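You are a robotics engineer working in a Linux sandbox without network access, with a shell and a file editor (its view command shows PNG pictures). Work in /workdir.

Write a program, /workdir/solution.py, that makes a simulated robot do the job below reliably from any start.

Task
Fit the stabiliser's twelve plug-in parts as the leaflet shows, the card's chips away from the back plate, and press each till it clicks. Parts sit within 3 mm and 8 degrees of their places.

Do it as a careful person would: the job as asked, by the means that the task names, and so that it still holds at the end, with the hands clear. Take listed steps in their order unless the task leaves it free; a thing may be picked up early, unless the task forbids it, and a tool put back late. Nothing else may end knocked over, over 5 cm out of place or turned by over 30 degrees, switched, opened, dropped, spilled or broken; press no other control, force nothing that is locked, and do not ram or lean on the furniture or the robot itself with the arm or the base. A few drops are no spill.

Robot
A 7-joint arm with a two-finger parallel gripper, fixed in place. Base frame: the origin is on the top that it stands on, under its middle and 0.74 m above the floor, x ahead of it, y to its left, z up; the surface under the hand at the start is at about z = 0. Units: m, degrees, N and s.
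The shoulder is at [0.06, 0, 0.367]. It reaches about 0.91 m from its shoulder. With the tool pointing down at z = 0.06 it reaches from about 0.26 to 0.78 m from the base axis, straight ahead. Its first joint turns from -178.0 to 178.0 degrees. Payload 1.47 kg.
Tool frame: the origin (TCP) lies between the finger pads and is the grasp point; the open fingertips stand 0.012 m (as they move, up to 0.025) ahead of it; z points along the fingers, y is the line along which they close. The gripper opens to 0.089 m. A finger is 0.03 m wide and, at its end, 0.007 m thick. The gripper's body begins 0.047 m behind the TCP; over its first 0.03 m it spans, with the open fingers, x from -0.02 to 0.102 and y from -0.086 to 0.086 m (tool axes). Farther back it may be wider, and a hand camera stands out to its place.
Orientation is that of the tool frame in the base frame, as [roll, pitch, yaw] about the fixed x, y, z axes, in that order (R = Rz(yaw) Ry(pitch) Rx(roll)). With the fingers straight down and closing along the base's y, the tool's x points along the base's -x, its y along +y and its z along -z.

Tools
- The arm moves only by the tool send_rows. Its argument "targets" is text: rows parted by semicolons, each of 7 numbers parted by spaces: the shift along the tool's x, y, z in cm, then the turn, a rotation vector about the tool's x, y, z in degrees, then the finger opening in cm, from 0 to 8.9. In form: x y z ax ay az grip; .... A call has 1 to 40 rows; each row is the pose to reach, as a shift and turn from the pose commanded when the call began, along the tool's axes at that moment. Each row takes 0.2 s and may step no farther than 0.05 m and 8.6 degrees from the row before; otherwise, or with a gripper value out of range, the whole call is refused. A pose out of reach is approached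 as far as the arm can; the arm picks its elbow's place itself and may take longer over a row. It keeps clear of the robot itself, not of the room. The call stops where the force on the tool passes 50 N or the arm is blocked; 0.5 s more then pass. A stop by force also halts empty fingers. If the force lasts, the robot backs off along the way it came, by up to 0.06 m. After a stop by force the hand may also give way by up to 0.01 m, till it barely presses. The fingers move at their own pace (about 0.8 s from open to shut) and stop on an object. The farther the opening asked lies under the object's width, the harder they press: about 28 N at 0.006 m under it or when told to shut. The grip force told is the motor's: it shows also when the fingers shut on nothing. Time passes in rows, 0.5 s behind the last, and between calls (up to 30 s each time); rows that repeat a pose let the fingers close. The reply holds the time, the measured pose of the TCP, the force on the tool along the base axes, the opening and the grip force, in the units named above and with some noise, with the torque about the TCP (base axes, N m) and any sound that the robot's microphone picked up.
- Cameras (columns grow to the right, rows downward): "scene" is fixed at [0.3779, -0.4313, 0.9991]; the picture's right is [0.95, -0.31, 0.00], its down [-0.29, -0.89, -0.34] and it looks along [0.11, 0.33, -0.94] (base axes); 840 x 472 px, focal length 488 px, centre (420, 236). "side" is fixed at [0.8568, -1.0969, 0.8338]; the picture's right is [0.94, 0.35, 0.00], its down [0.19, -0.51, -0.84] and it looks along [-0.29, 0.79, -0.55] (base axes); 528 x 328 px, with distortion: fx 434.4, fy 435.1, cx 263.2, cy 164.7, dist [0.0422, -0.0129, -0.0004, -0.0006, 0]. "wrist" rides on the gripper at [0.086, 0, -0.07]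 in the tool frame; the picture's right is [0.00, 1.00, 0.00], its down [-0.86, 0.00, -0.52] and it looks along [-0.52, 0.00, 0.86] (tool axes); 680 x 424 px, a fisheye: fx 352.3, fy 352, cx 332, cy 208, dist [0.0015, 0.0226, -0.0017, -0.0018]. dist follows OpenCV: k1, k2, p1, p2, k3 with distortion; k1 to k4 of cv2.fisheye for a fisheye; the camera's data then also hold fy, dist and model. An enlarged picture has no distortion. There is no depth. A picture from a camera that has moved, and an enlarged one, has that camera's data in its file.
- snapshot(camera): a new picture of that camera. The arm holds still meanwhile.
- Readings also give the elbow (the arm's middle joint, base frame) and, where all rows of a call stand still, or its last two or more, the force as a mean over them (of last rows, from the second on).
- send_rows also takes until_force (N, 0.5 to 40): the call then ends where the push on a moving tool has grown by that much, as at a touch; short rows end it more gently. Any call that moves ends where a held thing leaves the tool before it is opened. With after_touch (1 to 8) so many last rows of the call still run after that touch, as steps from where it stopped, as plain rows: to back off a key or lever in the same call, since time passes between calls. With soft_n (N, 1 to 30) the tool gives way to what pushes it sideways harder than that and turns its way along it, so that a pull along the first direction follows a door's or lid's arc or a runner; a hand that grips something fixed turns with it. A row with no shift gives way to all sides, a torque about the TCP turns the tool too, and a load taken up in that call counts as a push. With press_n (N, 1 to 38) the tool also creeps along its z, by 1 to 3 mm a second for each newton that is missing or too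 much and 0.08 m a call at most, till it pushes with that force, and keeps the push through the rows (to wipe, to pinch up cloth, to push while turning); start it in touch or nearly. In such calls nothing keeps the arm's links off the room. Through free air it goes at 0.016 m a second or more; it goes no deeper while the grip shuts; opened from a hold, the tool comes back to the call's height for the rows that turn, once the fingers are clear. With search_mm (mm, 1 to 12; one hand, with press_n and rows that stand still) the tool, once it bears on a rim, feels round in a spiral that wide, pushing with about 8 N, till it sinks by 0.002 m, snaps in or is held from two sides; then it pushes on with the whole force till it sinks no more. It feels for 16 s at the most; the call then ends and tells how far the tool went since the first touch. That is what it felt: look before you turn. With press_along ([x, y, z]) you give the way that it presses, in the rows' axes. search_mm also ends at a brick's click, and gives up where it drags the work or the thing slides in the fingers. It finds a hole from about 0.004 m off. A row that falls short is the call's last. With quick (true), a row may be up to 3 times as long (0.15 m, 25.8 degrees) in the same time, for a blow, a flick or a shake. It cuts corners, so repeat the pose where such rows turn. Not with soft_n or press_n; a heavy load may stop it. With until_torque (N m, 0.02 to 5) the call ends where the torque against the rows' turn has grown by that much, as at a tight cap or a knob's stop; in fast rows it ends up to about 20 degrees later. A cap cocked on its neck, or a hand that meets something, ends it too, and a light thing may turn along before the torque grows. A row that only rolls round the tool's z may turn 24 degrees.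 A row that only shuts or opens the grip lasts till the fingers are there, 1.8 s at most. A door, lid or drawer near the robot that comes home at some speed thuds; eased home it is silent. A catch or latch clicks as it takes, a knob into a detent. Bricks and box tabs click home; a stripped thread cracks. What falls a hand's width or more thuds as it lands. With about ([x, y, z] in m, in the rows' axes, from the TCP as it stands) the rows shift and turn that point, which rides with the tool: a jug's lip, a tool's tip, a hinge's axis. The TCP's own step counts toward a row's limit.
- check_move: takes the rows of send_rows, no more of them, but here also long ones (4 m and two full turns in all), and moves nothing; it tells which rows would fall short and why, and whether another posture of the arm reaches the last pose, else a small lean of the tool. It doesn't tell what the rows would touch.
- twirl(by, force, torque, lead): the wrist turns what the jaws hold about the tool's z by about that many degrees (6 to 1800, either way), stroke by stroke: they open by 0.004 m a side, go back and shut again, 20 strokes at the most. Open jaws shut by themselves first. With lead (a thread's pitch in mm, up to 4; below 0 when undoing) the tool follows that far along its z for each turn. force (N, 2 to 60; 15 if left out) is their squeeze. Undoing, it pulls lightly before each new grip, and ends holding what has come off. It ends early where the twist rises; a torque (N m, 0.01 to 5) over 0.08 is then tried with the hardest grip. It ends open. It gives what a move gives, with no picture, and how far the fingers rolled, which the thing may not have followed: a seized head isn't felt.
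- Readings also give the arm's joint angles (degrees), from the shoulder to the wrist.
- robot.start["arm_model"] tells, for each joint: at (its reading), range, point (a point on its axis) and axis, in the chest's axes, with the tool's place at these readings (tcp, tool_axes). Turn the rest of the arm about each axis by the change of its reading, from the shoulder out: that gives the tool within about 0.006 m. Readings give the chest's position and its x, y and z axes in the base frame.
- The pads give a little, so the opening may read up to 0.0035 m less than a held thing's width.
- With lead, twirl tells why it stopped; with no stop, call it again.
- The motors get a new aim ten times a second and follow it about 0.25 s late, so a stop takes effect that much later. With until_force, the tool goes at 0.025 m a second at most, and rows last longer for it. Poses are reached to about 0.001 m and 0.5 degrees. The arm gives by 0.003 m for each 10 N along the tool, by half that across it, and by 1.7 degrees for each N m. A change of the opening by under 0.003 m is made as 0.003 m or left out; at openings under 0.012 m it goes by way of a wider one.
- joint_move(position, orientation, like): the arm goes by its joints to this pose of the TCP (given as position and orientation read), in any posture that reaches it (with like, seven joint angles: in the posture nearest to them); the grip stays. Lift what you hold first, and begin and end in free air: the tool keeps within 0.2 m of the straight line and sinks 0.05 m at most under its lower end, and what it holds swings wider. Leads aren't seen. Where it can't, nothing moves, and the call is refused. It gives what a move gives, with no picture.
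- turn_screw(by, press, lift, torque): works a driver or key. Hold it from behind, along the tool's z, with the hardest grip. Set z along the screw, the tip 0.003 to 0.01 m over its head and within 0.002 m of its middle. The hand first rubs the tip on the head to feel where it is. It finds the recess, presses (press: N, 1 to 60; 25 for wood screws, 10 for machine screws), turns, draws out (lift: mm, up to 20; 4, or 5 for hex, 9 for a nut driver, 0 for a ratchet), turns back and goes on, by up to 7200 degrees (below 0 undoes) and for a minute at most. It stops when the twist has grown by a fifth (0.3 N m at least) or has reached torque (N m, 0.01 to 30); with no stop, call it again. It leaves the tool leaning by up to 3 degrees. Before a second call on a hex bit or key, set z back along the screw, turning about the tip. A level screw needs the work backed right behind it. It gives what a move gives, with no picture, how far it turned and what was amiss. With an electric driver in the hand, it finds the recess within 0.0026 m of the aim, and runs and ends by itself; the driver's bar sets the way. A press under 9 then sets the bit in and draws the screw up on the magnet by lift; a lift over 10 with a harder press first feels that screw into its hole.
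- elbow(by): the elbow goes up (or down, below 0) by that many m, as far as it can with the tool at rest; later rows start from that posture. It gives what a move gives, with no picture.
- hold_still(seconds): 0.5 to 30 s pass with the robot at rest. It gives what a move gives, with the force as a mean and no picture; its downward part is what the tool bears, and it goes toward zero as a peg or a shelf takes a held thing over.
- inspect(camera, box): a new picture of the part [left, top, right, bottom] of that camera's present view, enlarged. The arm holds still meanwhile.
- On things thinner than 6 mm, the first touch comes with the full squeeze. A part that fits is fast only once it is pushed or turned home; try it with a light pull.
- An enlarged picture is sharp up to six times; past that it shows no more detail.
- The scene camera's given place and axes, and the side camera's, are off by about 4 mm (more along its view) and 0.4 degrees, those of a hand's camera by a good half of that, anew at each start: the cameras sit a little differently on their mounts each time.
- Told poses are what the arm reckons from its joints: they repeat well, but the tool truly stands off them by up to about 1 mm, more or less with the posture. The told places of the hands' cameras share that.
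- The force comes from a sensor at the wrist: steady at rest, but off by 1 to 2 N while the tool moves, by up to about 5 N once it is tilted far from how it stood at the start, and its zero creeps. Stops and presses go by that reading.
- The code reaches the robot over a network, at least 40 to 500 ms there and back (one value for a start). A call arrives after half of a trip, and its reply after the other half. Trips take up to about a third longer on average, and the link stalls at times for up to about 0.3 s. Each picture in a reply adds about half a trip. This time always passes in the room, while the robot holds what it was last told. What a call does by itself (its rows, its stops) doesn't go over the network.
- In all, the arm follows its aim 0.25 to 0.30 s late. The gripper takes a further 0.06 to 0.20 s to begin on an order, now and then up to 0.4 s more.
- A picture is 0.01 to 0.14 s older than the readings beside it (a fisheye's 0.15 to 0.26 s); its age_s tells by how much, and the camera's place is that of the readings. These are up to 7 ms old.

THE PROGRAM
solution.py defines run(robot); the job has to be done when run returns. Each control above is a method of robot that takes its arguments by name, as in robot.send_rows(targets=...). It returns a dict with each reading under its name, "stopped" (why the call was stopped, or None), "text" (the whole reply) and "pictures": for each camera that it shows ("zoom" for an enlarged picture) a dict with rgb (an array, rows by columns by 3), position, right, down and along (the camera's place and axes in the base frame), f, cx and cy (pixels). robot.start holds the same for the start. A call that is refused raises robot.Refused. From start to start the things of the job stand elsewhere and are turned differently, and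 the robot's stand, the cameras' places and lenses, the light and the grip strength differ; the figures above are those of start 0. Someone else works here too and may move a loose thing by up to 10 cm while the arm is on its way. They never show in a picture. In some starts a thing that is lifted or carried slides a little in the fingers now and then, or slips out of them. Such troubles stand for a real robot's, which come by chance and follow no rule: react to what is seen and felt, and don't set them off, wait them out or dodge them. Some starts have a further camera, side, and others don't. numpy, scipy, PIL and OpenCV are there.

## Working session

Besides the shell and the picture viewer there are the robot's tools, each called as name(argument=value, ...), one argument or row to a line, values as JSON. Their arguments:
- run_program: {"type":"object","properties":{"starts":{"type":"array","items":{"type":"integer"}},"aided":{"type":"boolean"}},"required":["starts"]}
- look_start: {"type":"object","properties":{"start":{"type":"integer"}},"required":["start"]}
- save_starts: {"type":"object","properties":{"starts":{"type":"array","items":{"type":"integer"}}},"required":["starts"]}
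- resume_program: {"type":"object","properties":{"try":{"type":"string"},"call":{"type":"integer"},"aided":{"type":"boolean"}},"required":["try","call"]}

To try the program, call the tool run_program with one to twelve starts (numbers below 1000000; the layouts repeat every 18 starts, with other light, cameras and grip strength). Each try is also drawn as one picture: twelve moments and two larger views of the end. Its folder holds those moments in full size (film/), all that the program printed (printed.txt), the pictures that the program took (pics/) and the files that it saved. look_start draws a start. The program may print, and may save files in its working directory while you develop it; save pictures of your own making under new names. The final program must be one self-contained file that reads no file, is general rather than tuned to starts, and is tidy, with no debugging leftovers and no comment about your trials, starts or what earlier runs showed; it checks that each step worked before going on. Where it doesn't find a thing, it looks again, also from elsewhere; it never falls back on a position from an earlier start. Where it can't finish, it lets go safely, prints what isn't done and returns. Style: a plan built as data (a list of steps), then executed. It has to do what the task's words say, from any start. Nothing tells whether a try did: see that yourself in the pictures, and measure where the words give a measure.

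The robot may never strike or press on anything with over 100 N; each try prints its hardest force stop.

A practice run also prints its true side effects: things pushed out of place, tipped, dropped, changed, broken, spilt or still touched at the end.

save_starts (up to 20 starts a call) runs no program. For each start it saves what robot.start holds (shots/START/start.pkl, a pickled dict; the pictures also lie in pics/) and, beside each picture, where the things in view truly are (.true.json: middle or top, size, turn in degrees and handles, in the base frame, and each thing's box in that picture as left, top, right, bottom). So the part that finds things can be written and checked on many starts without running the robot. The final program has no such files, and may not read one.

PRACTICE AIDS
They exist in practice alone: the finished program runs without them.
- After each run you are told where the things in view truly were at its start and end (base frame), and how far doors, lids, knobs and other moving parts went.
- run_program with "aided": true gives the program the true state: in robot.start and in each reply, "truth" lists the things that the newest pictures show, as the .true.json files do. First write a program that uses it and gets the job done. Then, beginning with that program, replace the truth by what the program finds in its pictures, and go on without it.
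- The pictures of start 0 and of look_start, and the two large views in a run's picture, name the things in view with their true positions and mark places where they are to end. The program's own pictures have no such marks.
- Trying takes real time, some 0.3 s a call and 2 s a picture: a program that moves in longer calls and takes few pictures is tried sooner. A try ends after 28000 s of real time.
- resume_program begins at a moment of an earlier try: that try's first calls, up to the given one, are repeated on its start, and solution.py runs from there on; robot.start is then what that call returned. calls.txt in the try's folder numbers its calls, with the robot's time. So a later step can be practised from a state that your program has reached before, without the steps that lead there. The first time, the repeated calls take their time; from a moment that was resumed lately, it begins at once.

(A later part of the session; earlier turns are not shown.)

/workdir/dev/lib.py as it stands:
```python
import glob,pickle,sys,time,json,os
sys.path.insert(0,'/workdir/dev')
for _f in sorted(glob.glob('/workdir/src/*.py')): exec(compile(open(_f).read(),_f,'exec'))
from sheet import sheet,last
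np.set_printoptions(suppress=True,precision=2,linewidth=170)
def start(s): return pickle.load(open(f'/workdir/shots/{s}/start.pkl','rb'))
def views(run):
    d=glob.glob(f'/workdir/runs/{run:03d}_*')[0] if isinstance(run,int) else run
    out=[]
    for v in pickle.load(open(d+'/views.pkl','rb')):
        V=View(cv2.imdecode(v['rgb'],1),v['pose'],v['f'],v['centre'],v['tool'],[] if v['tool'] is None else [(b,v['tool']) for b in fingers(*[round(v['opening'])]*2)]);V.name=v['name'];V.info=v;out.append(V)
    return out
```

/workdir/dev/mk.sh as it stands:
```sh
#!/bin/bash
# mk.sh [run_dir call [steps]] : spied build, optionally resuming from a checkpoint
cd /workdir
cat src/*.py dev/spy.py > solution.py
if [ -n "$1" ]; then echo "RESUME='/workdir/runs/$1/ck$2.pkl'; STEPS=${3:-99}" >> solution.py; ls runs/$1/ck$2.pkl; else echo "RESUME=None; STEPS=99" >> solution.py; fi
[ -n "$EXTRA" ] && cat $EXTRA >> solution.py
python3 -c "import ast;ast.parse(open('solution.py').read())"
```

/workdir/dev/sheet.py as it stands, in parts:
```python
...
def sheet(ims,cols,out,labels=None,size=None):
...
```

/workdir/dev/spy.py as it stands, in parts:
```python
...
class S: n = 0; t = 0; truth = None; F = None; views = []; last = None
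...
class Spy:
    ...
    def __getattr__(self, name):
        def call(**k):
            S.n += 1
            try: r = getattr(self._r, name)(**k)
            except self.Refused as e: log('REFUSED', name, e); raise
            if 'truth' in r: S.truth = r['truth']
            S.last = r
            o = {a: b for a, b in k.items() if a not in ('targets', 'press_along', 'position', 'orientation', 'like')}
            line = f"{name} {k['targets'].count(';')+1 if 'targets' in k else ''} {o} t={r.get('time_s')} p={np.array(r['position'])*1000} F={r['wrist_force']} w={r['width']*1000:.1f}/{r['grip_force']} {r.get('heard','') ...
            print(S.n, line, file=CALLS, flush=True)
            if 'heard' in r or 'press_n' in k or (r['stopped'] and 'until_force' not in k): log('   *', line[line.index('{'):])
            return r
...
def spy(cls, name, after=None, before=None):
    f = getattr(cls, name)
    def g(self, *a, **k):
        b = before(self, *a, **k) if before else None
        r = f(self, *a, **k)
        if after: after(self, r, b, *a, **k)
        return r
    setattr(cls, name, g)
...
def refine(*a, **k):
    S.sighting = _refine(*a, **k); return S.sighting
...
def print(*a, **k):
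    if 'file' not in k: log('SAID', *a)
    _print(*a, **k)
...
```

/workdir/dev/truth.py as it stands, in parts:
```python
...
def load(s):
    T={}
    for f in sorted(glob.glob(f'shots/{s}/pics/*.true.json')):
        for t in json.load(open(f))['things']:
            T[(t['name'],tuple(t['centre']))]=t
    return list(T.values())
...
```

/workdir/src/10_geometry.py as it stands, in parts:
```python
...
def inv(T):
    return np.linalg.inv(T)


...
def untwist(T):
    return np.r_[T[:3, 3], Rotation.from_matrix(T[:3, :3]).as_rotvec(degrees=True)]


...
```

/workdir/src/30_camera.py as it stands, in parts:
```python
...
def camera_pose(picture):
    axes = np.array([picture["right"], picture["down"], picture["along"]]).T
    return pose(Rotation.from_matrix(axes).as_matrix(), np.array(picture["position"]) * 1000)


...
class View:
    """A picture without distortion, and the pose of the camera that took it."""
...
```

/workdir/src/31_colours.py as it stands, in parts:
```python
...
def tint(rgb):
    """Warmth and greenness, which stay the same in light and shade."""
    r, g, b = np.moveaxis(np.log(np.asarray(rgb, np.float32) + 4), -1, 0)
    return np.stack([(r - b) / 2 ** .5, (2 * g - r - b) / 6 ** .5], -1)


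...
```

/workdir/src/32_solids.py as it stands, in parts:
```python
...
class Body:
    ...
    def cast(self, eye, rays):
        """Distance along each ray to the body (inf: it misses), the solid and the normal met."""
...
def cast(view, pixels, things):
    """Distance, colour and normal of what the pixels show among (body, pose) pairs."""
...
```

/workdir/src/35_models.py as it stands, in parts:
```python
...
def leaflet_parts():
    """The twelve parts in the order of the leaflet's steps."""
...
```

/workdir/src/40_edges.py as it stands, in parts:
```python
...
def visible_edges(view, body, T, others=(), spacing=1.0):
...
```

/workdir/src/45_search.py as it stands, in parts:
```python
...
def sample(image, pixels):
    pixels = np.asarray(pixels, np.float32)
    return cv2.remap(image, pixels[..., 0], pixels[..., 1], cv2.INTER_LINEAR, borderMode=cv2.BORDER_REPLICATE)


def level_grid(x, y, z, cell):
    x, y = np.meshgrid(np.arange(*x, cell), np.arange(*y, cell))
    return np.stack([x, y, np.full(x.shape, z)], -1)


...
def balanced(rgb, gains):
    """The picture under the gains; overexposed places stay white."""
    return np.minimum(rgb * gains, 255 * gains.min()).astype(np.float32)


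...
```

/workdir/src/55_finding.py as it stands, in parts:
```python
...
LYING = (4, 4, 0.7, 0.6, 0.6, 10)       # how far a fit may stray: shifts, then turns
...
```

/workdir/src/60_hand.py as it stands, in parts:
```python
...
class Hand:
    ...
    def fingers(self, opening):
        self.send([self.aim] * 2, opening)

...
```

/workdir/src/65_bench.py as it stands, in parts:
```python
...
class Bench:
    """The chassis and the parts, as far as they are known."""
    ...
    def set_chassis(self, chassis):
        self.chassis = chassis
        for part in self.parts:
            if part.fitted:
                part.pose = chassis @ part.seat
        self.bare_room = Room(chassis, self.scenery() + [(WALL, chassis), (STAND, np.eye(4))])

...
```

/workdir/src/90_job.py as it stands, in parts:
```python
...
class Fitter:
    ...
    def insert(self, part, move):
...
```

run_program(
  starts=[2],
  aided=true,
)

```text
start 2: the program ran to its end; ended at 0 s after 1 calls; force stops 0; side effects: none; picture: runs/014_start2/film.png
truly, at the start (base frame, m): blue relay middle [0.302, 0.194, 0.022], turned -152.0 degrees; orange relay middle [0.1, 0.424, 0.022], turned 120.0 degrees; black relay middle [0.213, 0.398, 0.022], turned 171.0 degrees; cartridge fuse middle [0.205, 0.29, 0.023], turned 0.0 degrees; cartridge fuse middle [0.135, 0.29, 0.023], turned 0.0 degrees; fuse cover middle [0.168, 0.232, 0.023], turned 168.0 degrees; control card middle [0.58, 0.376, 0.034], turned 0.0 degrees; green link block middle [0.6, 0.302, 0.018], turned -71.0 degrees; grey link block middle [0.556, 0.164, 0.018], turned -160.0 degrees; pilot lamp middle [0.621, 0.256, 0.019], turned 67.0 degrees; heat sink middle [0.584, 0.197, 0.016], turned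 -9.0 degrees; trimmer cap middle [0.679, 0.261, 0.019], turned -149.0 degrees; stabiliser chassis middle [0.39, 0.322, 0.036], turned 0.0 degrees; stabiliser leaflet middle [0.39, 0.58, 0.133], turned 0.0 degrees; stabiliser job board middle [0.39, 0.31, 0.011], turned 0.0 degrees
truly, at the end (base frame, m): blue relay middle [0.302, 0.194, 0.022], turned -152.0 degrees; orange relay middle [0.1, 0.424, 0.022], turned 120.0 degrees; black relay middle [0.213, 0.398, 0.022], turned 171.0 degrees; cartridge fuse middle [0.205, 0.29, 0.023], turned 0.0 degrees; cartridge fuse middle [0.135, 0.29, 0.023], turned 0.0 degrees; fuse cover middle [0.168, 0.232, 0.023], turned 168.0 degrees; control card middle [0.58, 0.376, 0.034], turned 0.0 degrees; green link block middle [0.6, 0.302, 0.018], turned -71.0 degrees; grey link block middle [0.556, 0.164, 0.018], turned -160.0 degrees; pilot lamp middle [0.621, 0.256, 0.019], turned 67.0 degrees; heat sink middle [0.584, 0.197, 0.016], turned -9.0 degrees; trimmer cap middle [0.679, 0.261, 0.019], turned -149.0 degrees; stabiliser chassis middle [0.39, 0.322, 0.036], turned 0.0 degrees; stabiliser leaflet middle [0.39, 0.58, 0.133], turned 0.0 degrees; stabiliser job board middle [0.39, 0.31, 0.011], turned 0.0 degrees
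  File "solution.py", line 1818, in call
    line = f"{name} {k['targets'].count(';')+1 if 'targets' in k else ''} {o} t={r.get('time_s')} p={np.array(r['position'])*1000} F={r['wrist_force']} w={r['width']*1000:.1f}/{r['grip_force']} {r.get('heard','')} {str(r['stopped'] or '').split('; the comm')[0]} {r.get('the tool went since the first touch','')}"
                                                                                                              ~^^^^^^^^^^^^
KeyError: 'position'
```

```bash
cd /workdir; cat runs/014*/log.txt
```

```text
   1 Traceback (most recent call last):
  File "solution.py", line 1892, in run
    try: _run(Spy(robot))
         ~~~~^^^^^^^^^^^^
  File "solution.py", line 1795, in run
    action()
    ~~~~~~^^
  File "solution.py", line 1310, in calibrate
    self.find_chassis()
    ~~~~~~~~~~~~~~~~~^^
  File "solution.py", line 1291, in find_chassis
    score, chassis = match_chassis(hand.look(camera="scene"), shift(x=450), 560, range(0, 360, 5), 8)
                                   ~~~~~~~~~^^^^^^^^^^^^^^^^
  File "solution.py", line 1149, in look
    picture = self.robot.inspect(camera=camera, box=[int(v) for v in (*low, *high)])["pictures"]["zoom"]
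              ~~~~~~~~~~~~~~~~~~^^^^^^^^^^^^^^^^^^^^^^^^^^^^^^^^^^^^^^^^^^^^^^^^^^^^
  File "solution.py", line 1818, in call
    line = f"{name} {k['targets'].count(';')+1 if 'targets' in k else ''} {o} t={r.get('time_s')} p={np.array(r['position'])*1000} F={r['wrist_force']} w={r['width']*1000:.1f}/{r['grip_force']} {r.get('heard','')} {str(r['stopped'] or '').split('; the comm')[0]} {r.get('the tool went since the first touch','')}"
                                                                                                              ~^^^^^^^^^^^^
KeyError: 'position'

   1 END real 0
```

```bash
cd /workdir; python3 - <<'EOF'
p='dev/spy.py';s=open(p).read()
s=s.replace("            S.last = r\n","            S.last = r\n            if 'position' not in r: print(S.n, name, k, file=CALLS, flush=True); return r\n")
open(p,'w').write(s)
EOF
dev/mk.sh
```

```text
(no output)
```

run_program(
  starts=[2],
  aided=true,
)

```text
start 2: the program ran to its end; ended at 3148 s after 1867 calls; force stops 0; side effects: none; picture: runs/015_start2/film.png
truly, at the start (base frame, m): blue relay middle [0.302, 0.194, 0.022], turned -152.0 degrees; orange relay middle [0.1, 0.424, 0.022], turned 120.0 degrees; black relay middle [0.213, 0.398, 0.022], turned 171.0 degrees; cartridge fuse middle [0.205, 0.29, 0.023], turned 0.0 degrees; cartridge fuse middle [0.135, 0.29, 0.023], turned 0.0 degrees; fuse cover middle [0.168, 0.232, 0.023], turned 168.0 degrees; control card middle [0.58, 0.376, 0.034], turned 0.0 degrees; green link block middle [0.6, 0.302, 0.018], turned -71.0 degrees; grey link block middle [0.556, 0.164, 0.018], turned -160.0 degrees; pilot lamp middle [0.621, 0.256, 0.019], turned 67.0 degrees; heat sink middle [0.584, 0.197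, 0.016], turned -9.0 degrees; trimmer cap middle [0.679, 0.261, 0.019], turned -149.0 degrees; stabiliser chassis middle [0.39, 0.322, 0.036], turned 0.0 degrees; stabiliser leaflet middle [0.39, 0.58, 0.133], turned 0.0 degrees; stabiliser job board middle [0.39, 0.31, 0.011], turned 0.0 degrees
truly, at the end (base frame, m): blue relay middle [0.305, 0.326, 0.045], turned 180.0 degrees; orange relay middle [0.352, 0.326, 0.045], turned -180.0 degrees; black relay middle [0.511, 0.031, 0.019], turned -57.0 degrees; cartridge fuse middle [0.205, 0.29, 0.023], turned 0.0 degrees; cartridge fuse middle [0.135, 0.29, 0.023], turned 0.0 degrees; fuse cover middle [0.168, 0.232, 0.023], turned 168.0 degrees; control card middle [0.58, 0.376, 0.034], turned 0.0 degrees; green link block middle [0.6, 0.302, 0.018], turned -71.0 degrees; grey link block middle [0.556, 0.164, 0.018], turned -160.0 degrees; pilot lamp middle [0.618, 0.258, 0.019], turned 137.0 degrees; heat sink middle [0.584, 0.197, 0.016], turned -9.0 degrees; trimmer cap middle [0.679, 0.261, 0.019], turned -149.0 degrees; stabiliser job board middle [0.39, 0.31, 0.011], turned 0.0 degrees; stabiliser chassis middle [0.39, 0.322, 0.036], turned 0.0 degrees
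black relay: it is not to be found
black relay: it is not to be found
black relay: it is not to be found
black relay: it is not to be found
black relay: it is not to be found
black relay: it is not to be found
black relay: it is not to be found
black relay: it is not to be found
black relay: it is not to be found
black relay: it is not to be found
black relay: it is not to be found
black relay: it is not to be found
Could not fit the black relay: it is not to be found.
Not done: fit the black relay; fit the rear fuse; fit the front fuse; fit the fuse cover; fit the control card; fit the green link block; fit the grey link block; fit the trimmer cap; fit the heat sink; fit the pilot lamp; take the hand clear
```

```bash
cd /workdir; cat runs/015*/log.txt
```

```text
  41  survey; missing []
  41 BLUE RELAY real 36
  48  study True ['0.95/1.09/0.89', '0.90/1.05/0.80'] at [ -87.8 -128.3   21.5] up [-10   0   0] truth-est [-0.7  1.3  0.5]
  48  move upright cost 6.6 w 28 16 16 lean -25 65 tip [ 1.  -0.  17.6]
  51  glance 0.94 [ 0.1  0.1 -0.4]
  59  picked 27.9 27N
  63  in hand 0.82 [-0.2 -0.  -0.5] [-0.3 -0.  -0.2] used [ 0.1 -0.1  0.2] truth-est [ 0.2 -0.2  0.7]
  65  release; at [ 204.6 -293.9  -27.1] [-0.7 -0.6 -0.1]
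  67 BLUE RELAY real 56
  75  study True ['0.24/0.35/0.26', '0.94/1.04/0.48'] at [ 120.5 -291.5   18.6] up [ 0  0 10] truth-est [-0.4  1.   0.3]
  75  move seat cost 0.4 w 21 16 16 lean -1 0 tip [-0.   0.  12.5]
  78  glance 0.94 [ 0.1 -0.2 -0.3]
  83  picked 20.7 27N
  88  in hand 0.87 [0.9 0.1 0.4] [ 0.5  0.9 -0.2] used [ 0. -0.  0.] truth-est [ 0.1 -0.6  0.9]
  89  socket [-0.4  0.5 -0.5 -0.  -0.  -0. ]
  94    * {'press_n': 24, 'search_mm': 4} t=155.9 p=[305.2 325.6  63.1] F=[-0.9, 0.0, 0.4] w=20.7/27.0 snap stopped in row 8: it sank and bears again, or is held from two sides [-0.0006, 0.0006, -0.0062]
  94  release; off seat [-0.6  1.9 -0.8] [-0.9  0.   0.4]
  98  seated True 0.98 [-0.5  0.6 -0.9  0.1  0.1 -0.3] truth-est [-0.7  1.2  0. ]
  98 ORANGE RELAY real 81
 105  study True ['0.98/1.11/0.58', '0.94/1.08/0.57'] at [-289.3  102.3   21.6] up [-10   0   0] truth-est [-0.7  1.2  0.4]
 105  move upright cost 6.8 w 28 16 16 lean -24 65 tip [ 0.9 -0.  22.1]
 109  glance 0.98 [-0.2 -0.2 -0.2]
 117  picked 27.9 27N
 122  in hand 0.79 [-2.2 -0.   0.2] [ 0.3 -0.4 -0.3] used [-0.9 -0.1  0.7] truth-est [ 0.2 -0.3  0.3]
 124  release; at [ 157.6 -294.   -26.2] [-1.  -0.7 -0.4]
 126 ORANGE RELAY real 100
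 137  study True ['0.44/0.55/0.46', '0.56/0.70/0.53', '0.91/1.01/0.48'] at [ 120.3 -291.7   18.2] up [ 0  0 10] truth-est [-0.2  1.2  0.7]
 137  move seat cost 0.4 w 21 16 16 lean 0 0 tip [-0.   0.  12.5]
 140  glance 0.96 [-0.  -0.1 -0.3]
 148  picked 20.7 27N
 153  in hand 0.89 [1.6 0.4 0.1] [ 0.4  0.1 -0.1] used [ 0.1  0.  -0.1] truth-est [ 0.2 -0.9  0.5]
 154  socket [-0.4 -0.1 -0.5 -0.  -0.  -0.1]
 158    * {'press_n': 24, 'search_mm': 4} t=266.6 p=[352.  326.8  62.3] F=[-0.3, -0.3, 1.0] w=20.7/27.2 snap stopped in row 8: it sank and bears again, or is held from two sides [0.0, 0.0008, -0.0053]
 158  release; off seat [-0.4  1.8 -0.9] [-0.3 -0.3  1. ]
 162  seated True 0.97 [-0.2  0.6 -0.9  0.  -0.2  0. ] truth-est [-0.5  1.1  0. ]
 162 BLACK RELAY real 132
 172  study True ['0.97/1.09/0.82', '0.74/0.88/0.62', '0.70/0.84/0.17'] at [-176.3   76.6   21.2] up [-10   0   0] truth-est [-0.7  0.6  0.8]
 172  move lying cost 9.6 w 38 16 16 lean 1 0 tip [-7.  0. 19.]
 175  glance 0.83 [ 0.1  0.4 -0.2]
 183  picked 37.7 27N
 189  in hand 0.69 [ 1.2 -0.3  0.4] [ 0.4 -0.9 -0.1] used [ 0.  -0.2  0.2] truth-est [ 0.  -1.1  1.1]
 191  release; at [ 129.6 -299.   -16.1] [-0.2  0.1 -0.1]
 193 BLACK RELAY real 160
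 204  study True ['0.54/0.62/0.43', '0.78/0.85/0.54', '0.75/0.82/0.33'] at [ 120.1 -291.5   10.5] up [-10   0   0] truth-est [0.  1.  0.4]
 204  move upright cost 6.8 w 28 16 16 lean -25 65 tip [ 0.9 -0.  22.1]
 208  glance 0.69 [-0.   0.6 -0.2]
 213  picked 27.9 27N
 216  in hand 0.71 [-2.3 -0.2  0.8] [-0.1 -0.4 -0.4] used [-1.9 -0.4  1.7] truth-est [ 0.8 -0.7  2.7]
 218  release; at [ 110.9 -293.3  -28.4] [-0.6 -0.2 -0.1]
 220 BLACK RELAY real 183
 233  study False ['0.21/0.29/-0.01', '0.30/0.42/-0.03', '0.27/0.39/-0.07', '0.20/0.32/-0.20'] at [ 119.9 -289.5   16.6] up [ 0  0 10] truth-est [ 0.2 -1.   2.3]
 242  survey; missing []
 248  study False ['0.58/0.68/0.30', '0.26/0.34/-0.53'] at [ 119.1 -292.7   23.2] up [ 0 10  0] truth-est [ 1.   2.3 -4.3]
 257  survey; missing []
 263  study False ['0.58/0.68/0.31', '0.31/0.33/-0.55'] at [ 119.1 -292.6   23.1] up [ 0 10  0] truth-est [ 1.1  2.1 -4.2]
 292  sweep; missing []
 305  study False ['0.00/-0.26/-1.00', '0.37/0.46/0.65', '0.62/0.72/0.20', '0.25/0.05/0.17', '0.64/0.73/0.34', '0.34/0.45/0.16', '0.39/0.44/0.03', '0.15/0.23/-0.12', '0.15/0.22/-0.49'] at [ 119.3 -291.8   24.4] up [ 0 10  0] truth-est [ 0.8  1.3 -5.4]
 314  survey; missing []
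 320  study False ['0.59/0.69/0.29', '0.23/0.30/-0.52'] at [ 119.1 -292.7   23. ] up [ 0 10  0] truth-est [ 1.   2.2 -4.1]
 349  sweep; missing []
 362  study False ['0.26/0.04/-1.00', '0.63/0.73/0.21', '0.25/0.02/0.20', '0.63/0.72/0.34', '0.20/-0.03/-1.00', '0.34/0.47/0.15', '0.35/0.36/0.00', '0.15/0.23/-0.16', '0.15/0.22/-0.51'] at [ 119.1 -291.9   24.3] up [ 0 10  0] truth-est [ 1.   1.4 -5.4]
 362 SAID black relay: it is not to be found
 364 BLACK RELAY real 311
 373  survey; missing []
 383  study False ['0.42/0.52/0.18', '0.44/0.50/0.01', '0.15/0.22/-0.45'] at [ 119.5 -290.9   19. ] up [ 1  0 10] truth-est [ 0.6  0.4 -0. ]
 392  survey; missing []
 398  study False ['0.58/0.69/0.29', '0.26/0.34/-0.51'] at [ 119.3 -292.7   23.1] up [ 0 10  0] truth-est [ 0.8  2.3 -4.1]
 427  sweep; missing []
 440  study False ['0.00/-0.26/-1.00', '0.62/0.71/0.25', '0.27/0.02/0.19', '0.63/0.72/0.34', '0.51/0.28/-1.00', '0.35/0.46/0.17', '0.42/0.48/-0.02', '0.19/0.27/-0.15', '0.16/0.24/-0.49'] at [ 117.3 -290.6   19.8] up [ 2  2 10] truth-est [ 2.8  0.2 -0.9]
 449  survey; missing []
 459  study False ['0.42/0.51/0.17', '0.30/0.29/-0.05', '0.15/0.22/-0.42'] at [ 116.7 -291.2   30.3] up [ 0  0 10] truth-est [  3.4   0.8 -11.4]
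 488  sweep; missing []
 501  study False ['0.00/-0.26/-1.00', '0.37/0.45/0.84', '0.63/0.73/0.21', '0.30/0.07/0.23', '0.63/0.71/0.35', '0.34/0.46/0.16', '0.44/0.50/0.00', '0.16/0.24/-0.15', '0.17/0.25/-0.55'] at [ 119.3 -289.6   18.7] up [ 2  0 10] truth-est [ 0.8 -0.8  0.2]
 501 SAID black relay: it is not to be found
 503 BLACK RELAY real 438
 512  survey; missing []
 522  study False ['0.41/0.50/0.17', '0.26/0.29/0.05', '0.15/0.22/-0.45'] at [ 116.9 -291.1   30.1] up [ 0  0 10] truth-est [  3.2   0.6 -11.2]
 531  survey; missing []
 541  study False ['0.41/0.50/0.17', '0.23/0.22/0.06', '0.17/0.24/-0.51'] at [ 116.9 -291.1   29.9] up [ 0  0 10] truth-est [  3.3   0.6 -11. ]
 570  sweep; missing []
 583  study False ['0.00/-0.26/-1.00', '0.38/0.46/0.67', '0.62/0.72/0.21', '0.28/0.03/0.17', '0.64/0.73/0.35', '0.35/0.46/0.16', '0.49/0.50/0.02', '0.18/0.25/-0.21', '0.20/0.30/-0.57'] at [ 117.9 -288.6   17.7] up [ 2  0 10] truth-est [ 2.2 -1.8  1.2]
 592  survey; missing []
 602  study False ['0.41/0.51/0.17', '0.44/0.46/0.06', '0.15/0.22/-0.51'] at [ 118.4 -289.4   18.5] up [ 2  1 10] truth-est [ 1.7 -1.   0.5]
 631  sweep; missing []
 638  study False ['0.00/-0.26/-1.00', '0.40/0.48/0.76', '0.62/0.72/0.20', '0.28/0.04/0.19', '0.60/0.72/0.36', '0.10/0.15/-0.99', '0.10/0.19/-1.00'] at [-415.6  -27.8   10.8] up [-10   0   0] truth-est [ 536.3 -261.4    8.3]
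 638 SAID black relay: it is not to be found
 640 BLACK RELAY real 557
 649  survey; missing []
 655  study False ['0.58/0.69/0.29', '0.26/0.34/-0.51'] at [ 119.2 -292.6   23.1] up [ 0 10  0] truth-est [ 0.9  2.1 -4.2]
 664  survey; missing []
 670  study False ['0.58/0.69/0.31', '0.24/0.32/-0.50'] at [ 119.1 -292.5   23.1] up [ 0 10  0] truth-est [ 1.   2.  -4.2]
 699  sweep; missing []
 712  study False ['0.00/-0.26/-1.00', '0.36/0.43/0.86', '0.62/0.72/0.19', '0.32/0.08/0.23', '0.63/0.72/0.32', '0.33/0.44/0.17', '0.41/0.48/-0.04', '0.17/0.25/-0.18', '0.15/0.22/-0.54'] at [ 117.1 -290.8   19.6] up [ 2  2 10] truth-est [ 3.   0.3 -0.6]
 721  survey; missing []
 727  study False ['0.60/0.70/0.30', '0.33/0.34/-0.53'] at [ 119.2 -292.7   22.9] up [ 0 10  0] truth-est [ 0.9  2.2 -4. ]
 756  sweep; missing []
 769  study False ['0.00/-0.26/-1.00', '0.62/0.71/0.25', '0.29/0.06/0.22', '0.64/0.73/0.34', '0.30/0.09/-1.00', '0.35/0.46/0.17', '0.48/0.51/0.03', '0.34/0.35/0.01', '0.17/0.28/-0.48'] at [ 119.4 -289.    17.8] up [ 2  0 10] truth-est [ 0.8 -1.5  1.1]
 769 SAID black relay: it is not to be found
 771 BLACK RELAY real 675
 780  survey; missing []
 790  study False ['0.41/0.51/0.18', '0.22/0.21/0.13', '0.14/0.21/-0.44'] at [ 116.9 -291.3   30. ] up [ 0  0 10] truth-est [  3.2   0.8 -11.1]
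 799  survey; missing []
 809  study False ['0.41/0.50/0.18', '0.30/0.35/0.07', '0.15/0.21/-0.40'] at [ 117.  -291.3   30.2] up [ 0  0 10] truth-est [  3.1   0.8 -11.3]
 838  sweep; missing []
 851  study False ['0.00/-0.26/-1.00', '0.61/0.70/0.26', '0.37/0.45/0.80', '0.28/0.04/0.20', '0.61/0.70/0.36', '0.34/0.45/0.16', '0.48/0.52/0.03', '0.17/0.25/-0.15', '0.17/0.27/-0.59'] at [ 118.7 -288.7   18. ] up [ 2  0 10] truth-est [ 1.4 -1.7  0.9]
 860  survey; missing []
 870  study False ['0.41/0.51/0.18', '0.17/0.21/0.01', '0.15/0.22/-0.42'] at [ 116.9 -291.4   30.1] up [ 0  0 10] truth-est [  3.2   0.9 -11.1]
 899  sweep; missing []
 912  study False ['0.00/-0.26/-1.00', '0.63/0.73/0.21', '0.40/0.49/0.84', '0.28/0.04/0.19', '0.64/0.73/0.35', '0.34/0.44/0.17', '0.52/0.63/-0.06', '0.17/0.25/-0.15', '0.17/0.25/-0.54'] at [ 120.6 -291.4   18.8] up [ 0  0 10] truth-est [-0.5  0.9  0.1]
 912 SAID black relay: it is not to be found
 914 BLACK RELAY real 811
 923  survey; missing []
 933  study False ['0.41/0.50/0.17', '0.32/0.36/0.05', '0.14/0.21/-0.47'] at [ 116.9 -291.3   30. ] up [ 0  0 10] truth-est [  3.3   0.8 -11.1]
 942  survey; missing []
 948  study False ['0.59/0.69/0.30', '0.31/0.32/-0.57'] at [ 119.  -292.6   22.8] up [ 0 10  0] truth-est [ 1.1  2.1 -3.9]
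 977  sweep; missing []
 990  study False ['0.00/-0.26/-1.00', '0.63/0.73/0.20', '0.28/0.04/0.22', '0.63/0.72/0.34', '0.58/0.33/-1.00', '0.35/0.46/0.17', '0.33/0.36/-0.10', '0.16/0.23/-0.12', '0.15/0.23/-0.49'] at [ 119.3 -291.8   24.3] up [ 0 10  0] truth-est [ 0.8  1.3 -5.4]
 999  survey; missing []
1009  study False ['0.41/0.50/0.17', '0.45/0.51/0.01', '0.15/0.22/-0.44'] at [ 119.3 -291.    19. ] up [ 1  1 10] truth-est [ 0.8  0.5 -0.1]
1038  sweep; missing []
1051  study False ['0.00/-0.26/-1.00', '0.40/0.50/0.68', '0.52/0.58/0.32', '0.41/0.21/-0.31', '0.29/0.06/0.22', '0.41/0.52/0.16', '0.44/0.50/0.05', '0.20/0.28/-0.16', '0.16/0.26/-0.57'] at [ 119.8 -289.9   18.1] up [ 1  0 10] truth-est [ 0.3 -0.5  0.8]
1051 SAID black relay: it is not to be found
1053 BLACK RELAY real 948
1062  survey; missing []
1072  study False ['0.41/0.50/0.16', '0.32/0.36/0.02', '0.14/0.20/-0.47'] at [ 116.8 -291.4   30.1] up [ 0  0 10] truth-est [  3.3   0.9 -11.2]
1081  survey; missing []
1091  study False ['0.42/0.51/0.18', '0.24/0.24/0.14', '0.15/0.21/-0.43'] at [ 116.9 -291.4   29.9] up [ 0  0 10] truth-est [  3.2   0.9 -11. ]
1120  sweep; missing []
1133  study False ['0.00/-0.26/-1.00', '0.37/0.45/0.78', '0.63/0.73/0.20', '0.28/0.04/0.19', '0.63/0.72/0.33', '0.35/0.46/0.18', '0.48/0.54/0.00', '0.21/0.29/-0.20', '0.15/0.22/-0.52'] at [ 119.1 -289.7   18.3] up [ 2  0 10] truth-est [ 1.1 -0.8  0.6]
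1142  survey; missing []
1152  study False ['0.41/0.50/0.17', '0.34/0.39/0.04', '0.15/0.21/-0.42'] at [ 116.8 -291.2   30.1] up [ 0  0 10] truth-est [  3.3   0.7 -11.2]
1181  sweep; missing []
1194  study False ['0.00/-0.26/-1.00', '0.37/0.45/0.85', '0.62/0.72/0.20', '0.25/0.01/0.18', '0.64/0.73/0.34', '0.35/0.47/0.16', '0.44/0.50/0.01', '0.22/0.32/-0.09', '0.19/0.27/-0.48'] at [ 119.9 -289.8   18.4] up [ 1  0 10] truth-est [ 0.2 -0.7  0.5]
1194 SAID black relay: it is not to be found
1196 BLACK RELAY real 1093
1205  survey; missing []
1215  study False ['0.42/0.51/0.17', '0.14/0.20/-0.06', '0.14/0.21/-0.41'] at [ 116.8 -291.2   30.1] up [ 0  0 10] truth-est [  3.3   0.8 -11.1]
1224  survey; missing []
1230  study False ['0.59/0.69/0.31', '0.31/0.32/-0.58'] at [ 119.1 -292.5   22.8] up [ 0 10  0] truth-est [ 1.1  2.1 -3.9]
1259  sweep; missing []
1272  study False ['0.00/-0.26/-1.00', '0.39/0.47/0.76', '0.63/0.73/0.20', '0.26/0.02/0.18', '0.27/0.05/-0.32', '0.33/0.43/0.16', '0.37/0.43/-0.03', '0.19/0.28/-0.07', '0.17/0.25/-0.48'] at [ 122.6 -294.1   30.1] up [ 0  0 10] truth-est [ -2.5   3.6 -11.1]
1281  survey; missing []
1291  study False ['0.41/0.50/0.18', '0.23/0.27/-0.02', '0.15/0.22/-0.43'] at [ 117.  -291.4   30. ] up [ 0  0 10] truth-est [  3.1   0.9 -11.1]
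1320  sweep; missing []
1327  study False ['0.00/-0.26/-1.00', '0.40/0.49/0.79', '0.61/0.70/0.25', '0.29/0.05/0.22', '0.34/0.15/-0.35', '0.10/0.16/-0.99', '0.10/0.19/-1.00'] at [-414.6  -28.1   10.8] up [-10   0   0] truth-est [ 535.3 -261.1    8.3]
1327 SAID black relay: it is not to be found
1329 BLACK RELAY real 1236
1338  survey; missing []
1344  study False ['0.59/0.69/0.32', '0.32/0.33/-0.55'] at [ 118.9 -292.6   23. ] up [ 0 10  0] truth-est [ 1.2  2.1 -4.1]
1353  survey; missing []
1359  study False ['0.46/0.57/0.30', '0.26/0.35/-0.53'] at [ 122.7 -290.3   23.2] up [ 0 10  0] truth-est [-2.6 -0.2 -4.3]
1388  sweep; missing []
1401  study False ['0.00/-0.26/-1.00', '0.36/0.43/0.76', '0.62/0.70/0.26', '0.30/0.07/0.23', '0.36/0.13/-1.00', '0.31/0.42/0.20', '0.40/0.47/0.07', '0.17/0.24/-0.11', '0.14/0.22/-0.52'] at [ 118.  -287.5   30. ] up [ 0  0 10] truth-est [  2.2  -2.9 -11.1]
1410  survey; missing []
1416  study False ['0.47/0.57/0.30', '0.26/0.35/-0.55'] at [ 122.6 -290.3   23.2] up [ 0 10  0] truth-est [-2.5 -0.2 -4.3]
1445  sweep; missing []
1458  study False ['0.00/-0.26/-1.00', '0.62/0.72/0.20', '0.35/0.17/-0.35', '0.28/0.04/0.16', '0.64/0.73/0.35', '0.35/0.46/0.17', '0.48/0.52/0.01', '0.16/0.24/-0.14', '0.16/0.24/-0.54'] at [ 118.8 -289.6   18.2] up [ 2  0 10] truth-est [ 1.4 -0.9  0.7]
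1458 SAID black relay: it is not to be found
1460 BLACK RELAY real 1369
1469  survey; missing []
1479  study False ['0.41/0.50/0.17', '0.27/0.27/-0.04', '0.15/0.22/-0.42'] at [ 116.7 -291.2   30. ] up [ 0  0 10] truth-est [  3.4   0.7 -11.1]
1488  survey; missing []
1494  study False ['0.57/0.68/0.30', '0.26/0.33/-0.54'] at [ 119.3 -292.5   23.2] up [ 0 10  0] truth-est [ 0.8  2.  -4.3]
1523  sweep; missing []
1536  study False ['0.08/-0.16/-1.00', '0.62/0.72/0.20', '0.32/0.10/-1.00', '0.31/0.07/0.22', '0.64/0.73/0.35', '0.34/0.45/0.17', '0.45/0.51/0.01', '0.16/0.23/-0.18', '0.15/0.23/-0.51'] at [ 119.6 -289.6   18.1] up [ 1  0 10] truth-est [ 0.5 -0.9  0.8]
1545  survey; missing []
1555  study False ['0.41/0.51/0.18', '0.42/0.48/0.00', '0.15/0.21/-0.47'] at [ 119.  -290.8   19.2] up [ 1  1 10] truth-est [ 1.1  0.4 -0.3]
1584  sweep; missing []
1597  study False ['0.00/-0.26/-1.00', '0.63/0.73/0.22', '0.37/0.45/0.77', '0.63/0.73/0.35', '0.36/0.15/-0.32', '0.35/0.46/0.17', '0.48/0.52/0.03', '0.16/0.23/-0.13', '0.16/0.24/-0.51'] at [ 119.1 -289.    17.9] up [ 2  0 10] truth-est [ 1.  -1.5  1. ]
1597 SAID black relay: it is not to be found
1599 BLACK RELAY real 1510
1608  survey; missing []
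1614  study False ['0.59/0.69/0.30', '0.26/0.34/-0.54'] at [ 119.2 -292.6   23. ] up [ 0 10  0] truth-est [ 1.   2.1 -4.1]
1623  survey; missing []
1633  study False ['0.41/0.51/0.18', '0.27/0.32/0.02', '0.15/0.22/-0.42'] at [ 116.9 -291.2   29.9] up [ 0  0 10] truth-est [  3.2   0.7 -11. ]
1662  sweep; missing []
1669  study False ['0.00/-0.26/-1.00', '0.41/0.49/0.77', '0.52/0.58/0.32', '0.27/0.04/0.18', '0.62/0.71/0.34', '0.11/0.16/-0.99', '0.11/0.20/-1.00'] at [-416.2  -26.9   11. ] up [-10   0   0] truth-est [ 536.9 -262.3    8.1]
1678  survey; missing []
1684  study False ['0.59/0.70/0.31', '0.22/0.30/-0.53'] at [ 119.2 -292.3   23.2] up [ 0 10  0] truth-est [ 0.9  1.9 -4.3]
1713  sweep; missing []
1726  study False ['0.00/-0.26/-1.00', '0.38/0.46/0.77', '0.62/0.72/0.20', '0.28/0.04/-1.00', '0.63/0.72/0.34', '0.34/0.45/0.17', '0.43/0.45/0.02', '0.17/0.25/-0.16', '0.20/0.31/-0.55'] at [ 118.6 -288.7   17.7] up [ 2  0 10] truth-est [ 1.5 -1.7  1.2]
1726 SAID black relay: it is not to be found
1728 BLACK RELAY real 1636
1737  survey; missing []
1747  study False ['0.41/0.50/0.17', '0.28/0.29/0.00', '0.14/0.21/-0.44'] at [ 116.8 -291.3   30.1] up [ 0  0 10] truth-est [  3.3   0.9 -11.2]
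1756  survey; missing []
1766  study False ['0.41/0.50/0.16', '0.23/0.23/0.08', '0.14/0.20/-0.45'] at [ 116.6 -291.1   30.2] up [ 0  0 10] truth-est [  3.6   0.6 -11.3]
1795  sweep; missing []
1808  study False ['0.00/-0.26/-1.00', '0.36/0.44/0.77', '0.63/0.73/0.20', '0.28/0.04/0.18', '0.30/0.10/-1.00', '0.34/0.45/0.15', '0.46/0.51/0.02', '0.20/0.28/-0.13', '0.18/0.28/-0.58'] at [ 119.8 -289.6   18. ] up [ 1  0 10] truth-est [ 0.3 -0.9  0.9]
1817  survey; missing []
1823  study False ['0.47/0.57/0.30', '0.27/0.36/-0.55'] at [ 122.5 -290.3   23.1] up [ 0 10  0] truth-est [-2.4 -0.1 -4.2]
1852  sweep; missing []
1865  study False ['0.00/-0.26/-1.00', '0.63/0.74/0.21', '0.27/0.03/0.21', '0.64/0.72/0.35', '0.39/0.19/-0.35', '0.35/0.46/0.16', '0.49/0.51/0.03', '0.17/0.24/-0.15', '0.16/0.27/-0.56'] at [ 118.7 -288.8   17.8] up [ 2  0 10] truth-est [ 1.5 -1.7  1.2]
1865 SAID black relay: it is not to be found
1867 SAID Could not fit the black relay: it is not to be found.
1867 SAID Not done: fit the black relay; fit the rear fuse; fit the front fuse; fit the fuse cover; fit the control card; fit the green link block; fit the grey link block; fit the trimmer cap; fit the heat sink; fit the pilot lamp; take the hand clear
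1867 END real 1778
```

```bash
cd /workdir; cat dev/sheet.py; ls runs/015*/pics | sed -n 1,200p | tr '\n' ' ' | cut -c1-600; grep inspect runs/015*/spy.txt | awk '{printf "%s ", $1}' | cut -c1-400
```

```text
import pickle,sys,numpy as np,cv2,glob
def last(): return sorted(glob.glob('/workdir/runs/*'))[-1]
def sheet(ims,cols,out,labels=None,size=None):
    if size is None: size=(max(i.shape[1] for i in ims),max(i.shape[0] for i in ims))
    T=[]
    for k,i in enumerate(ims):
        s=min(size[0]/i.shape[1],size[1]/i.shape[0])
        if s!=1: i=cv2.resize(i,None,fx=s,fy=s,interpolation=cv2.INTER_AREA if s<1 else cv2.INTER_CUBIC)
        t=np.zeros((size[1],size[0],3),np.uint8);t[:i.shape[0],:i.shape[1]]=i[:size[1],:size[0]]
        if labels: cv2.putText(t,str(labels[k]),(4,16),0,.55,(255,255,0),1,cv2.LINE_AA)
        T.append(t)
    while len(T)%cols: T.append(T[0]*0)
    cv2.imwrite(out,np.vstack([np.hstack(T[i:i+cols]) for i in range(0,len(T),cols)])[...,::-1])
000_scene.json 000_scene.png 000_side.json 000_side.png 000_wrist.json 000_wrist.png 001_zoom.json 001_zoom.png 008_zoom.json 008_zoom.png 013_zoom.json 013_zoom.png 017_zoom.json 017_zoom.png 021_zoom.json 021_zoom.png 026_zoom.json 026_zoom.png 029_zoom.json 029_zoom.png 036_zoom.json 036_zoom.png 037_zoom.json 037_zoom.png 038_zoom.json 038_zoom.png 039_zoom.json 039_zoom.png 040_zoom.json 040_zoom.png 041_zoom.json 041_zoom.png 044_zoom.json 044_zoom.png 045_zoom.json 045_zoom.png 046_zoom.json 046_zoom.png 047_zoom.json 047_zoom.png 048_zoom.json 048_zoom.png 049_zoom.json 049_zoom.png 05
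1 6 10 13 16 20 23 28 29 30 31 32 33 36 37 38 39 40 41 45 48 51 63 72 75 78 88 89 98 102 105 109 122 130 133 137 140 153 154 162 165 168 172 175 189 197 200 204 208 216 223 227 230 233 237 238 239 240 241 242 245 248 252 253 254 255 256 257 260 263 267 270 273 276 279 282 286 289 292 295 298 302 305 309 310 311 312 313 314 317 320 324 327 330 333 336 340 343 346 349 352 355 359 362 368 369 370 371
```

```bash
cd /workdir; cat > dev/pics.py <<'EOF'
"""pics.py RUN call call ... : sheet of the pictures taken at those calls"""
import sys,glob,cv2,re
sys.path.insert(0,'/workdir/dev')
from sheet import sheet
def files(run):
    d=glob.glob(f'/workdir/runs/{run}*')[0]
    calls=[int(l.split()[0]) for l in open(d+'/spy.txt') if ' inspect ' in l]
    F=sorted(glob.glob(d+'/pics/*_zoom.png'),key=lambda f:int(re.findall(r'(\d+)_zoom',f)[0]))
    return dict(zip(calls,F[len(F)-len(calls):] if len(F)>len(calls) else F))
if __name__=='__main__':
    M=files(sys.argv[1]);C=[int(c) for c in sys.argv[2:]]
    if len(C)==2 and C[1]<0: C=[c for c in M if C[0]<=c<=-C[1]]
    sheet([cv2.imread(M[c])[...,::-1] for c in C],min(len(C),4),'/workdir/dev/out.png',C,(380,340))
EOF
ls runs/015*/pics/*zoom.png | wc -l; grep -c inspect runs/015*/spy.txt; python3 dev/pics.py 015 72 75 130 133 223 227 230 233; du -sh runs/015*; df -h /workdir | tail -1
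```

```text
668
668
383M	runs/015_start2
/dev/vda        252G  3.1G   79G   4% /
```

View /workdir/dev/out.png

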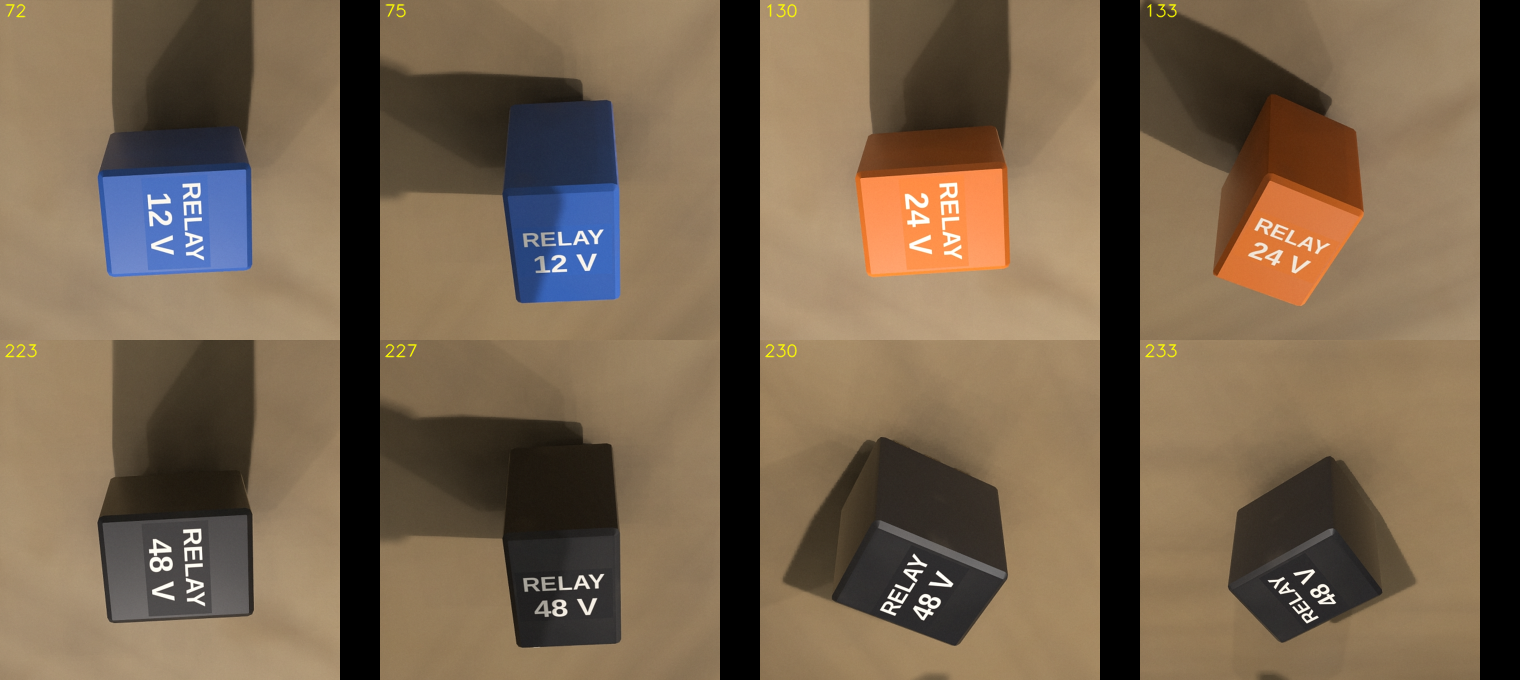

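```bash
cd /workdir; cat runs/015*/pics/072_zoom.json | head -c 900; echo; cat > dev/replay.py <<'EOF'
from lib import *
from pics import files
import re
class Run:
    def __init__(s,run):
        s.d=glob.glob(f'/workdir/runs/{run}*')[0];s.M=files(run)
        s.cks=sorted(int(re.findall(r'ck(\d+)',f)[0]) for f in glob.glob(s.d+'/ck*.pkl'))
        s.lines={int(l.split()[0]):l for l in open(s.d+'/spy.txt')}
    def ck(s,call):
        c=[k for k in s.cks if k<call];return pickle.load(open(f'{s.d}/ck{c[-1] if c else s.cks[0]}.pkl','rb'))
    def bench(s,call):
        c=s.ck(call);b=Bench(leaflet_parts())
        for p,(T,f) in zip(b.parts,c['parts']): p.pose,p.fitted=T,f
        b.set_chassis(c['chassis']);return b
    def arm(s):
        a=object.__new__(Arm);a.__dict__.update(s.ck(0)['arm']);return a
    def view(s,call):
        c=s.ck(call);f=s.M[call];j=json.load(open(f[:-3]+'json'));cam='wrist' if 'wrist' in s.lines[call] else 'scene'
        told=camera_pose(j);v=View(balanced(cv2.imread(f)[...,::-1],c['gains'][cam]),told@c['err'][cam],j['f'],np.array([j['cx'],j['cy']]))
        if cam=='wrist':
            k=call
            while ' w=' not in s.lines.get(k,' w=89/'): k-=1
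            w=round(float(re.findall(r' w=([-\d.]+)/',s.lines.get(k,' w=89/'))[0]))
            v.tool=told@inv(c['told']);v.robot=[(b,v.tool) for b in fingers(w,w)]
        return v
def overlay(v,body,T,things=()):
    im=np.clip(v.rgb,0,255).astype('u1').copy();e=visible_edges(v,body,T,things,.5)
    for p,k in zip(e.pixels,e.kinds): cv2.circle(im,tuple(map(int,p)),1,((255,0,255),(0,255,255),(255,255,0))[k],-1)
    return im
def part_of(b,name): return [p for p in b.parts if p.name==name][0]
EOF
cat > dev/t15.py <<'EOF'
from replay import *
ims=[];lab=[]
for s in list(range(18))+[19,26,36,54]:
    st=start(s);ims.append(st['pictures']['scene']['rgb']);lab.append(s)
sheet(ims,6,'/workdir/dev/out.png',lab,(280,158))
EOF
python3 dev/t15.py
```

```text
cat: 'runs/015*/pics/072_zoom.json': No such file or directory
```

View /workdir/dev/out.png

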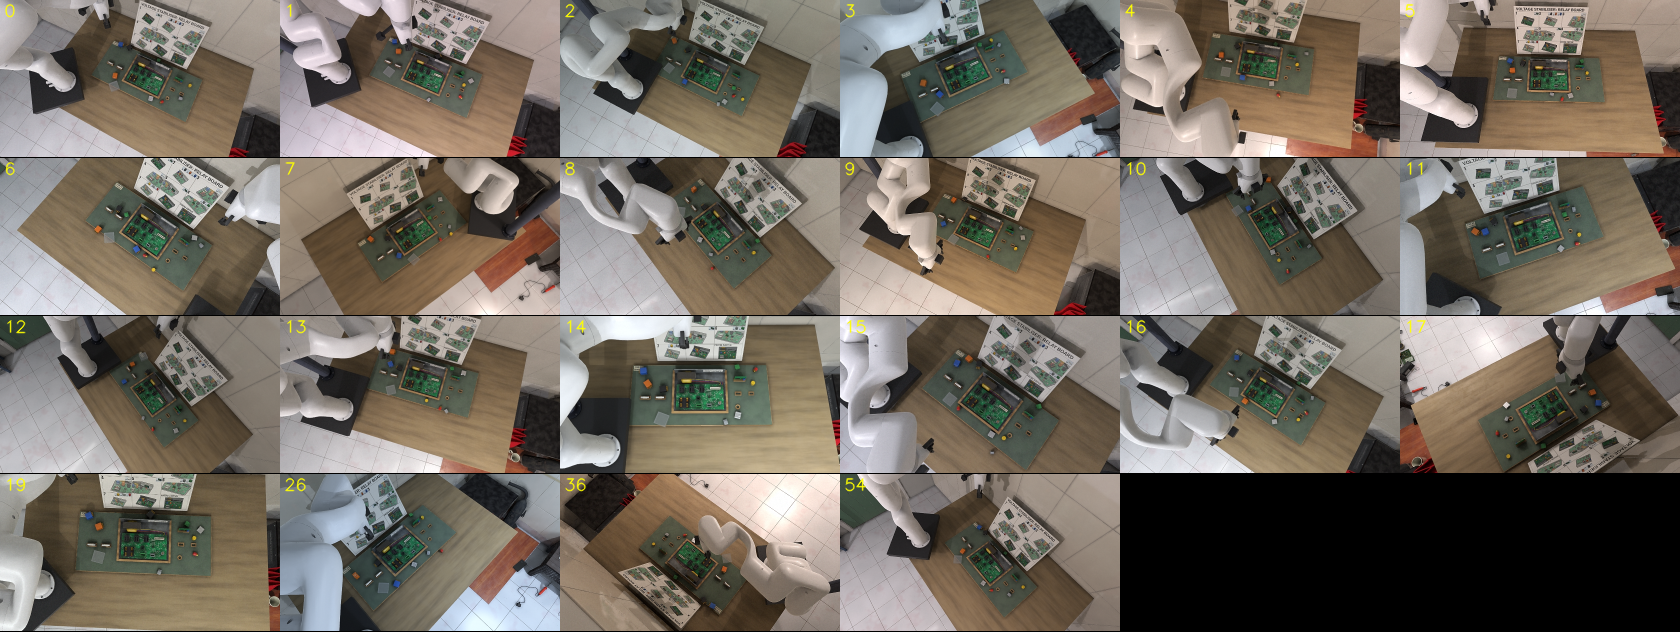

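```bash
cd /workdir; cat > dev/t15.py <<'EOF'
from replay import *
R=Run('015');ims=[]
for name,calls in (('blue relay',(72,75)),('orange relay',(130,133)),('black relay',(223,227,230,233))):
    b=R.bench(calls[0]);p=part_of(b,name);V=[R.view(c) for c in calls];things=functools.partial(b.in_sight,without=p)
    r=refine(p,V,p.pose,things,LYING);print(name,r.outline,untwist(inv(p.pose)@r.pose))
    for v in V:
        px=level_grid((4,v.rgb.shape[1]-4),(4,v.rgb.shape[0]-4),0,5)[...,:2].reshape(-1,2)
        d,c,n=cast(v,px,[(p.body,r.pose)]);rgb=sample(v.rgb,px[None])[0];key=np.round(n,1)
        out=[]
        for k in np.unique(key,axis=0):
            m=(key==k).all(1)&np.isfinite(d)
            if m.sum()>60: out.append('%s %s %.0f'%('top' if k[2]>.9 else 'side',np.median(tint(rgb[m]),0),np.median(rgb[m].mean(1))))
        m=~np.isfinite(d);print('  ',out,'ground',np.median(tint(rgb[m]),0),np.percentile(rgb[m].mean(1),[3,50]))
        ims.append(overlay(v,p.body,r.pose))
sheet(ims,4,'/workdir/dev/out.png',None,(380,340))
EOF
timeout 200 python3 -u dev/t15.py
```

```text
blue relay 0.9396875556266827 [-1.42  0.75  0.75  1.   -0.09  0.08]
   ['side [-0.83 -0.04] 105', 'side [-0.26 -0.08] 42', 'side [-0.71 -0.05] 56', 'top [-0.6  -0.07] 130', 'side [-0.69 -0.06] 129', 'side [-0.82 -0.05] 87'] ground [0.23 0.03] [ 38.5  124.92]
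   ['side [-0.58 -0.08] 48', 'top [-0.79 -0.04] 112', 'side [-0.74 -0.05] 125', 'side [-0.7  -0.04] 55', 'side [-0.45 -0.07] 47', 'side [-0.49 -0.09] 65'] ground [0.26 0.04] [ 36.91 115.03]
orange relay 0.9861512611413745 [-1.48  0.38 -0.55  0.18 -0.03  0.58]
   ['side [1.07 0.11] 126', 'side [0.91 0.06] 52', 'side [1.   0.07] 69', 'top [ 0.7 -0. ] 152', 'side [0.92 0.13] 145', 'side [1.17 0.15] 105'] ground [0.24 0.03] [ 43.22 135.78]
   ['side [0.68 0.03] 54', 'side [1.12 0.11] 58', 'top [0.81 0.02] 126', 'side [1.18 0.14] 42', 'side [1.13 0.12] 89', 'side [1.11 0.1 ] 52'] ground [0.24 0.03] [ 33.02 115.35]
black relay 0.5411016138841671 [-2.08  0.14  2.03 -0.11  0.25  0.24]
   ['side [0.16 0.02] 126', 'side [0.34 0.07] 27', 'side [0.06 0.01] 27', 'top [-0.03 -0.01] 79', 'side [0.1 0. ] 59', 'side [ 0.03 -0.01] 41'] ground [0.23 0.03] [ 38.16 127.74]
   ['side [0.26 0.04] 91', 'top [-0.02 -0.01] 45', 'side [-0.02 -0.01] 54', 'side [ 0.05 -0.  ] 26', 'side [0.33 0.06] 23', 'side [0.29 0.04] 27'] ground [0.26 0.04] [ 35.02 111.81]
   ['top [-0.03 -0.02] 45', 'side [-0.03 -0.01] 102', 'side [0.14 0.  ] 42', 'side [0.05 0.01] 36', 'side [0.31 0.06] 52', 'side [0.25 0.03] 40'] ground [0.28 0.05] [ 54.07 121.27]
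   ['side [0.27 0.04] 49', 'side [-0.02 -0.01] 36', 'side [ 0.16 -0.  ] 39', 'top [-0.02 -0.01] 43', 'side [-0.01 -0.01] 70', 'side [0.15 0.01] 41'] ground [0.28 0.05] [ 81.05 115.56]
```

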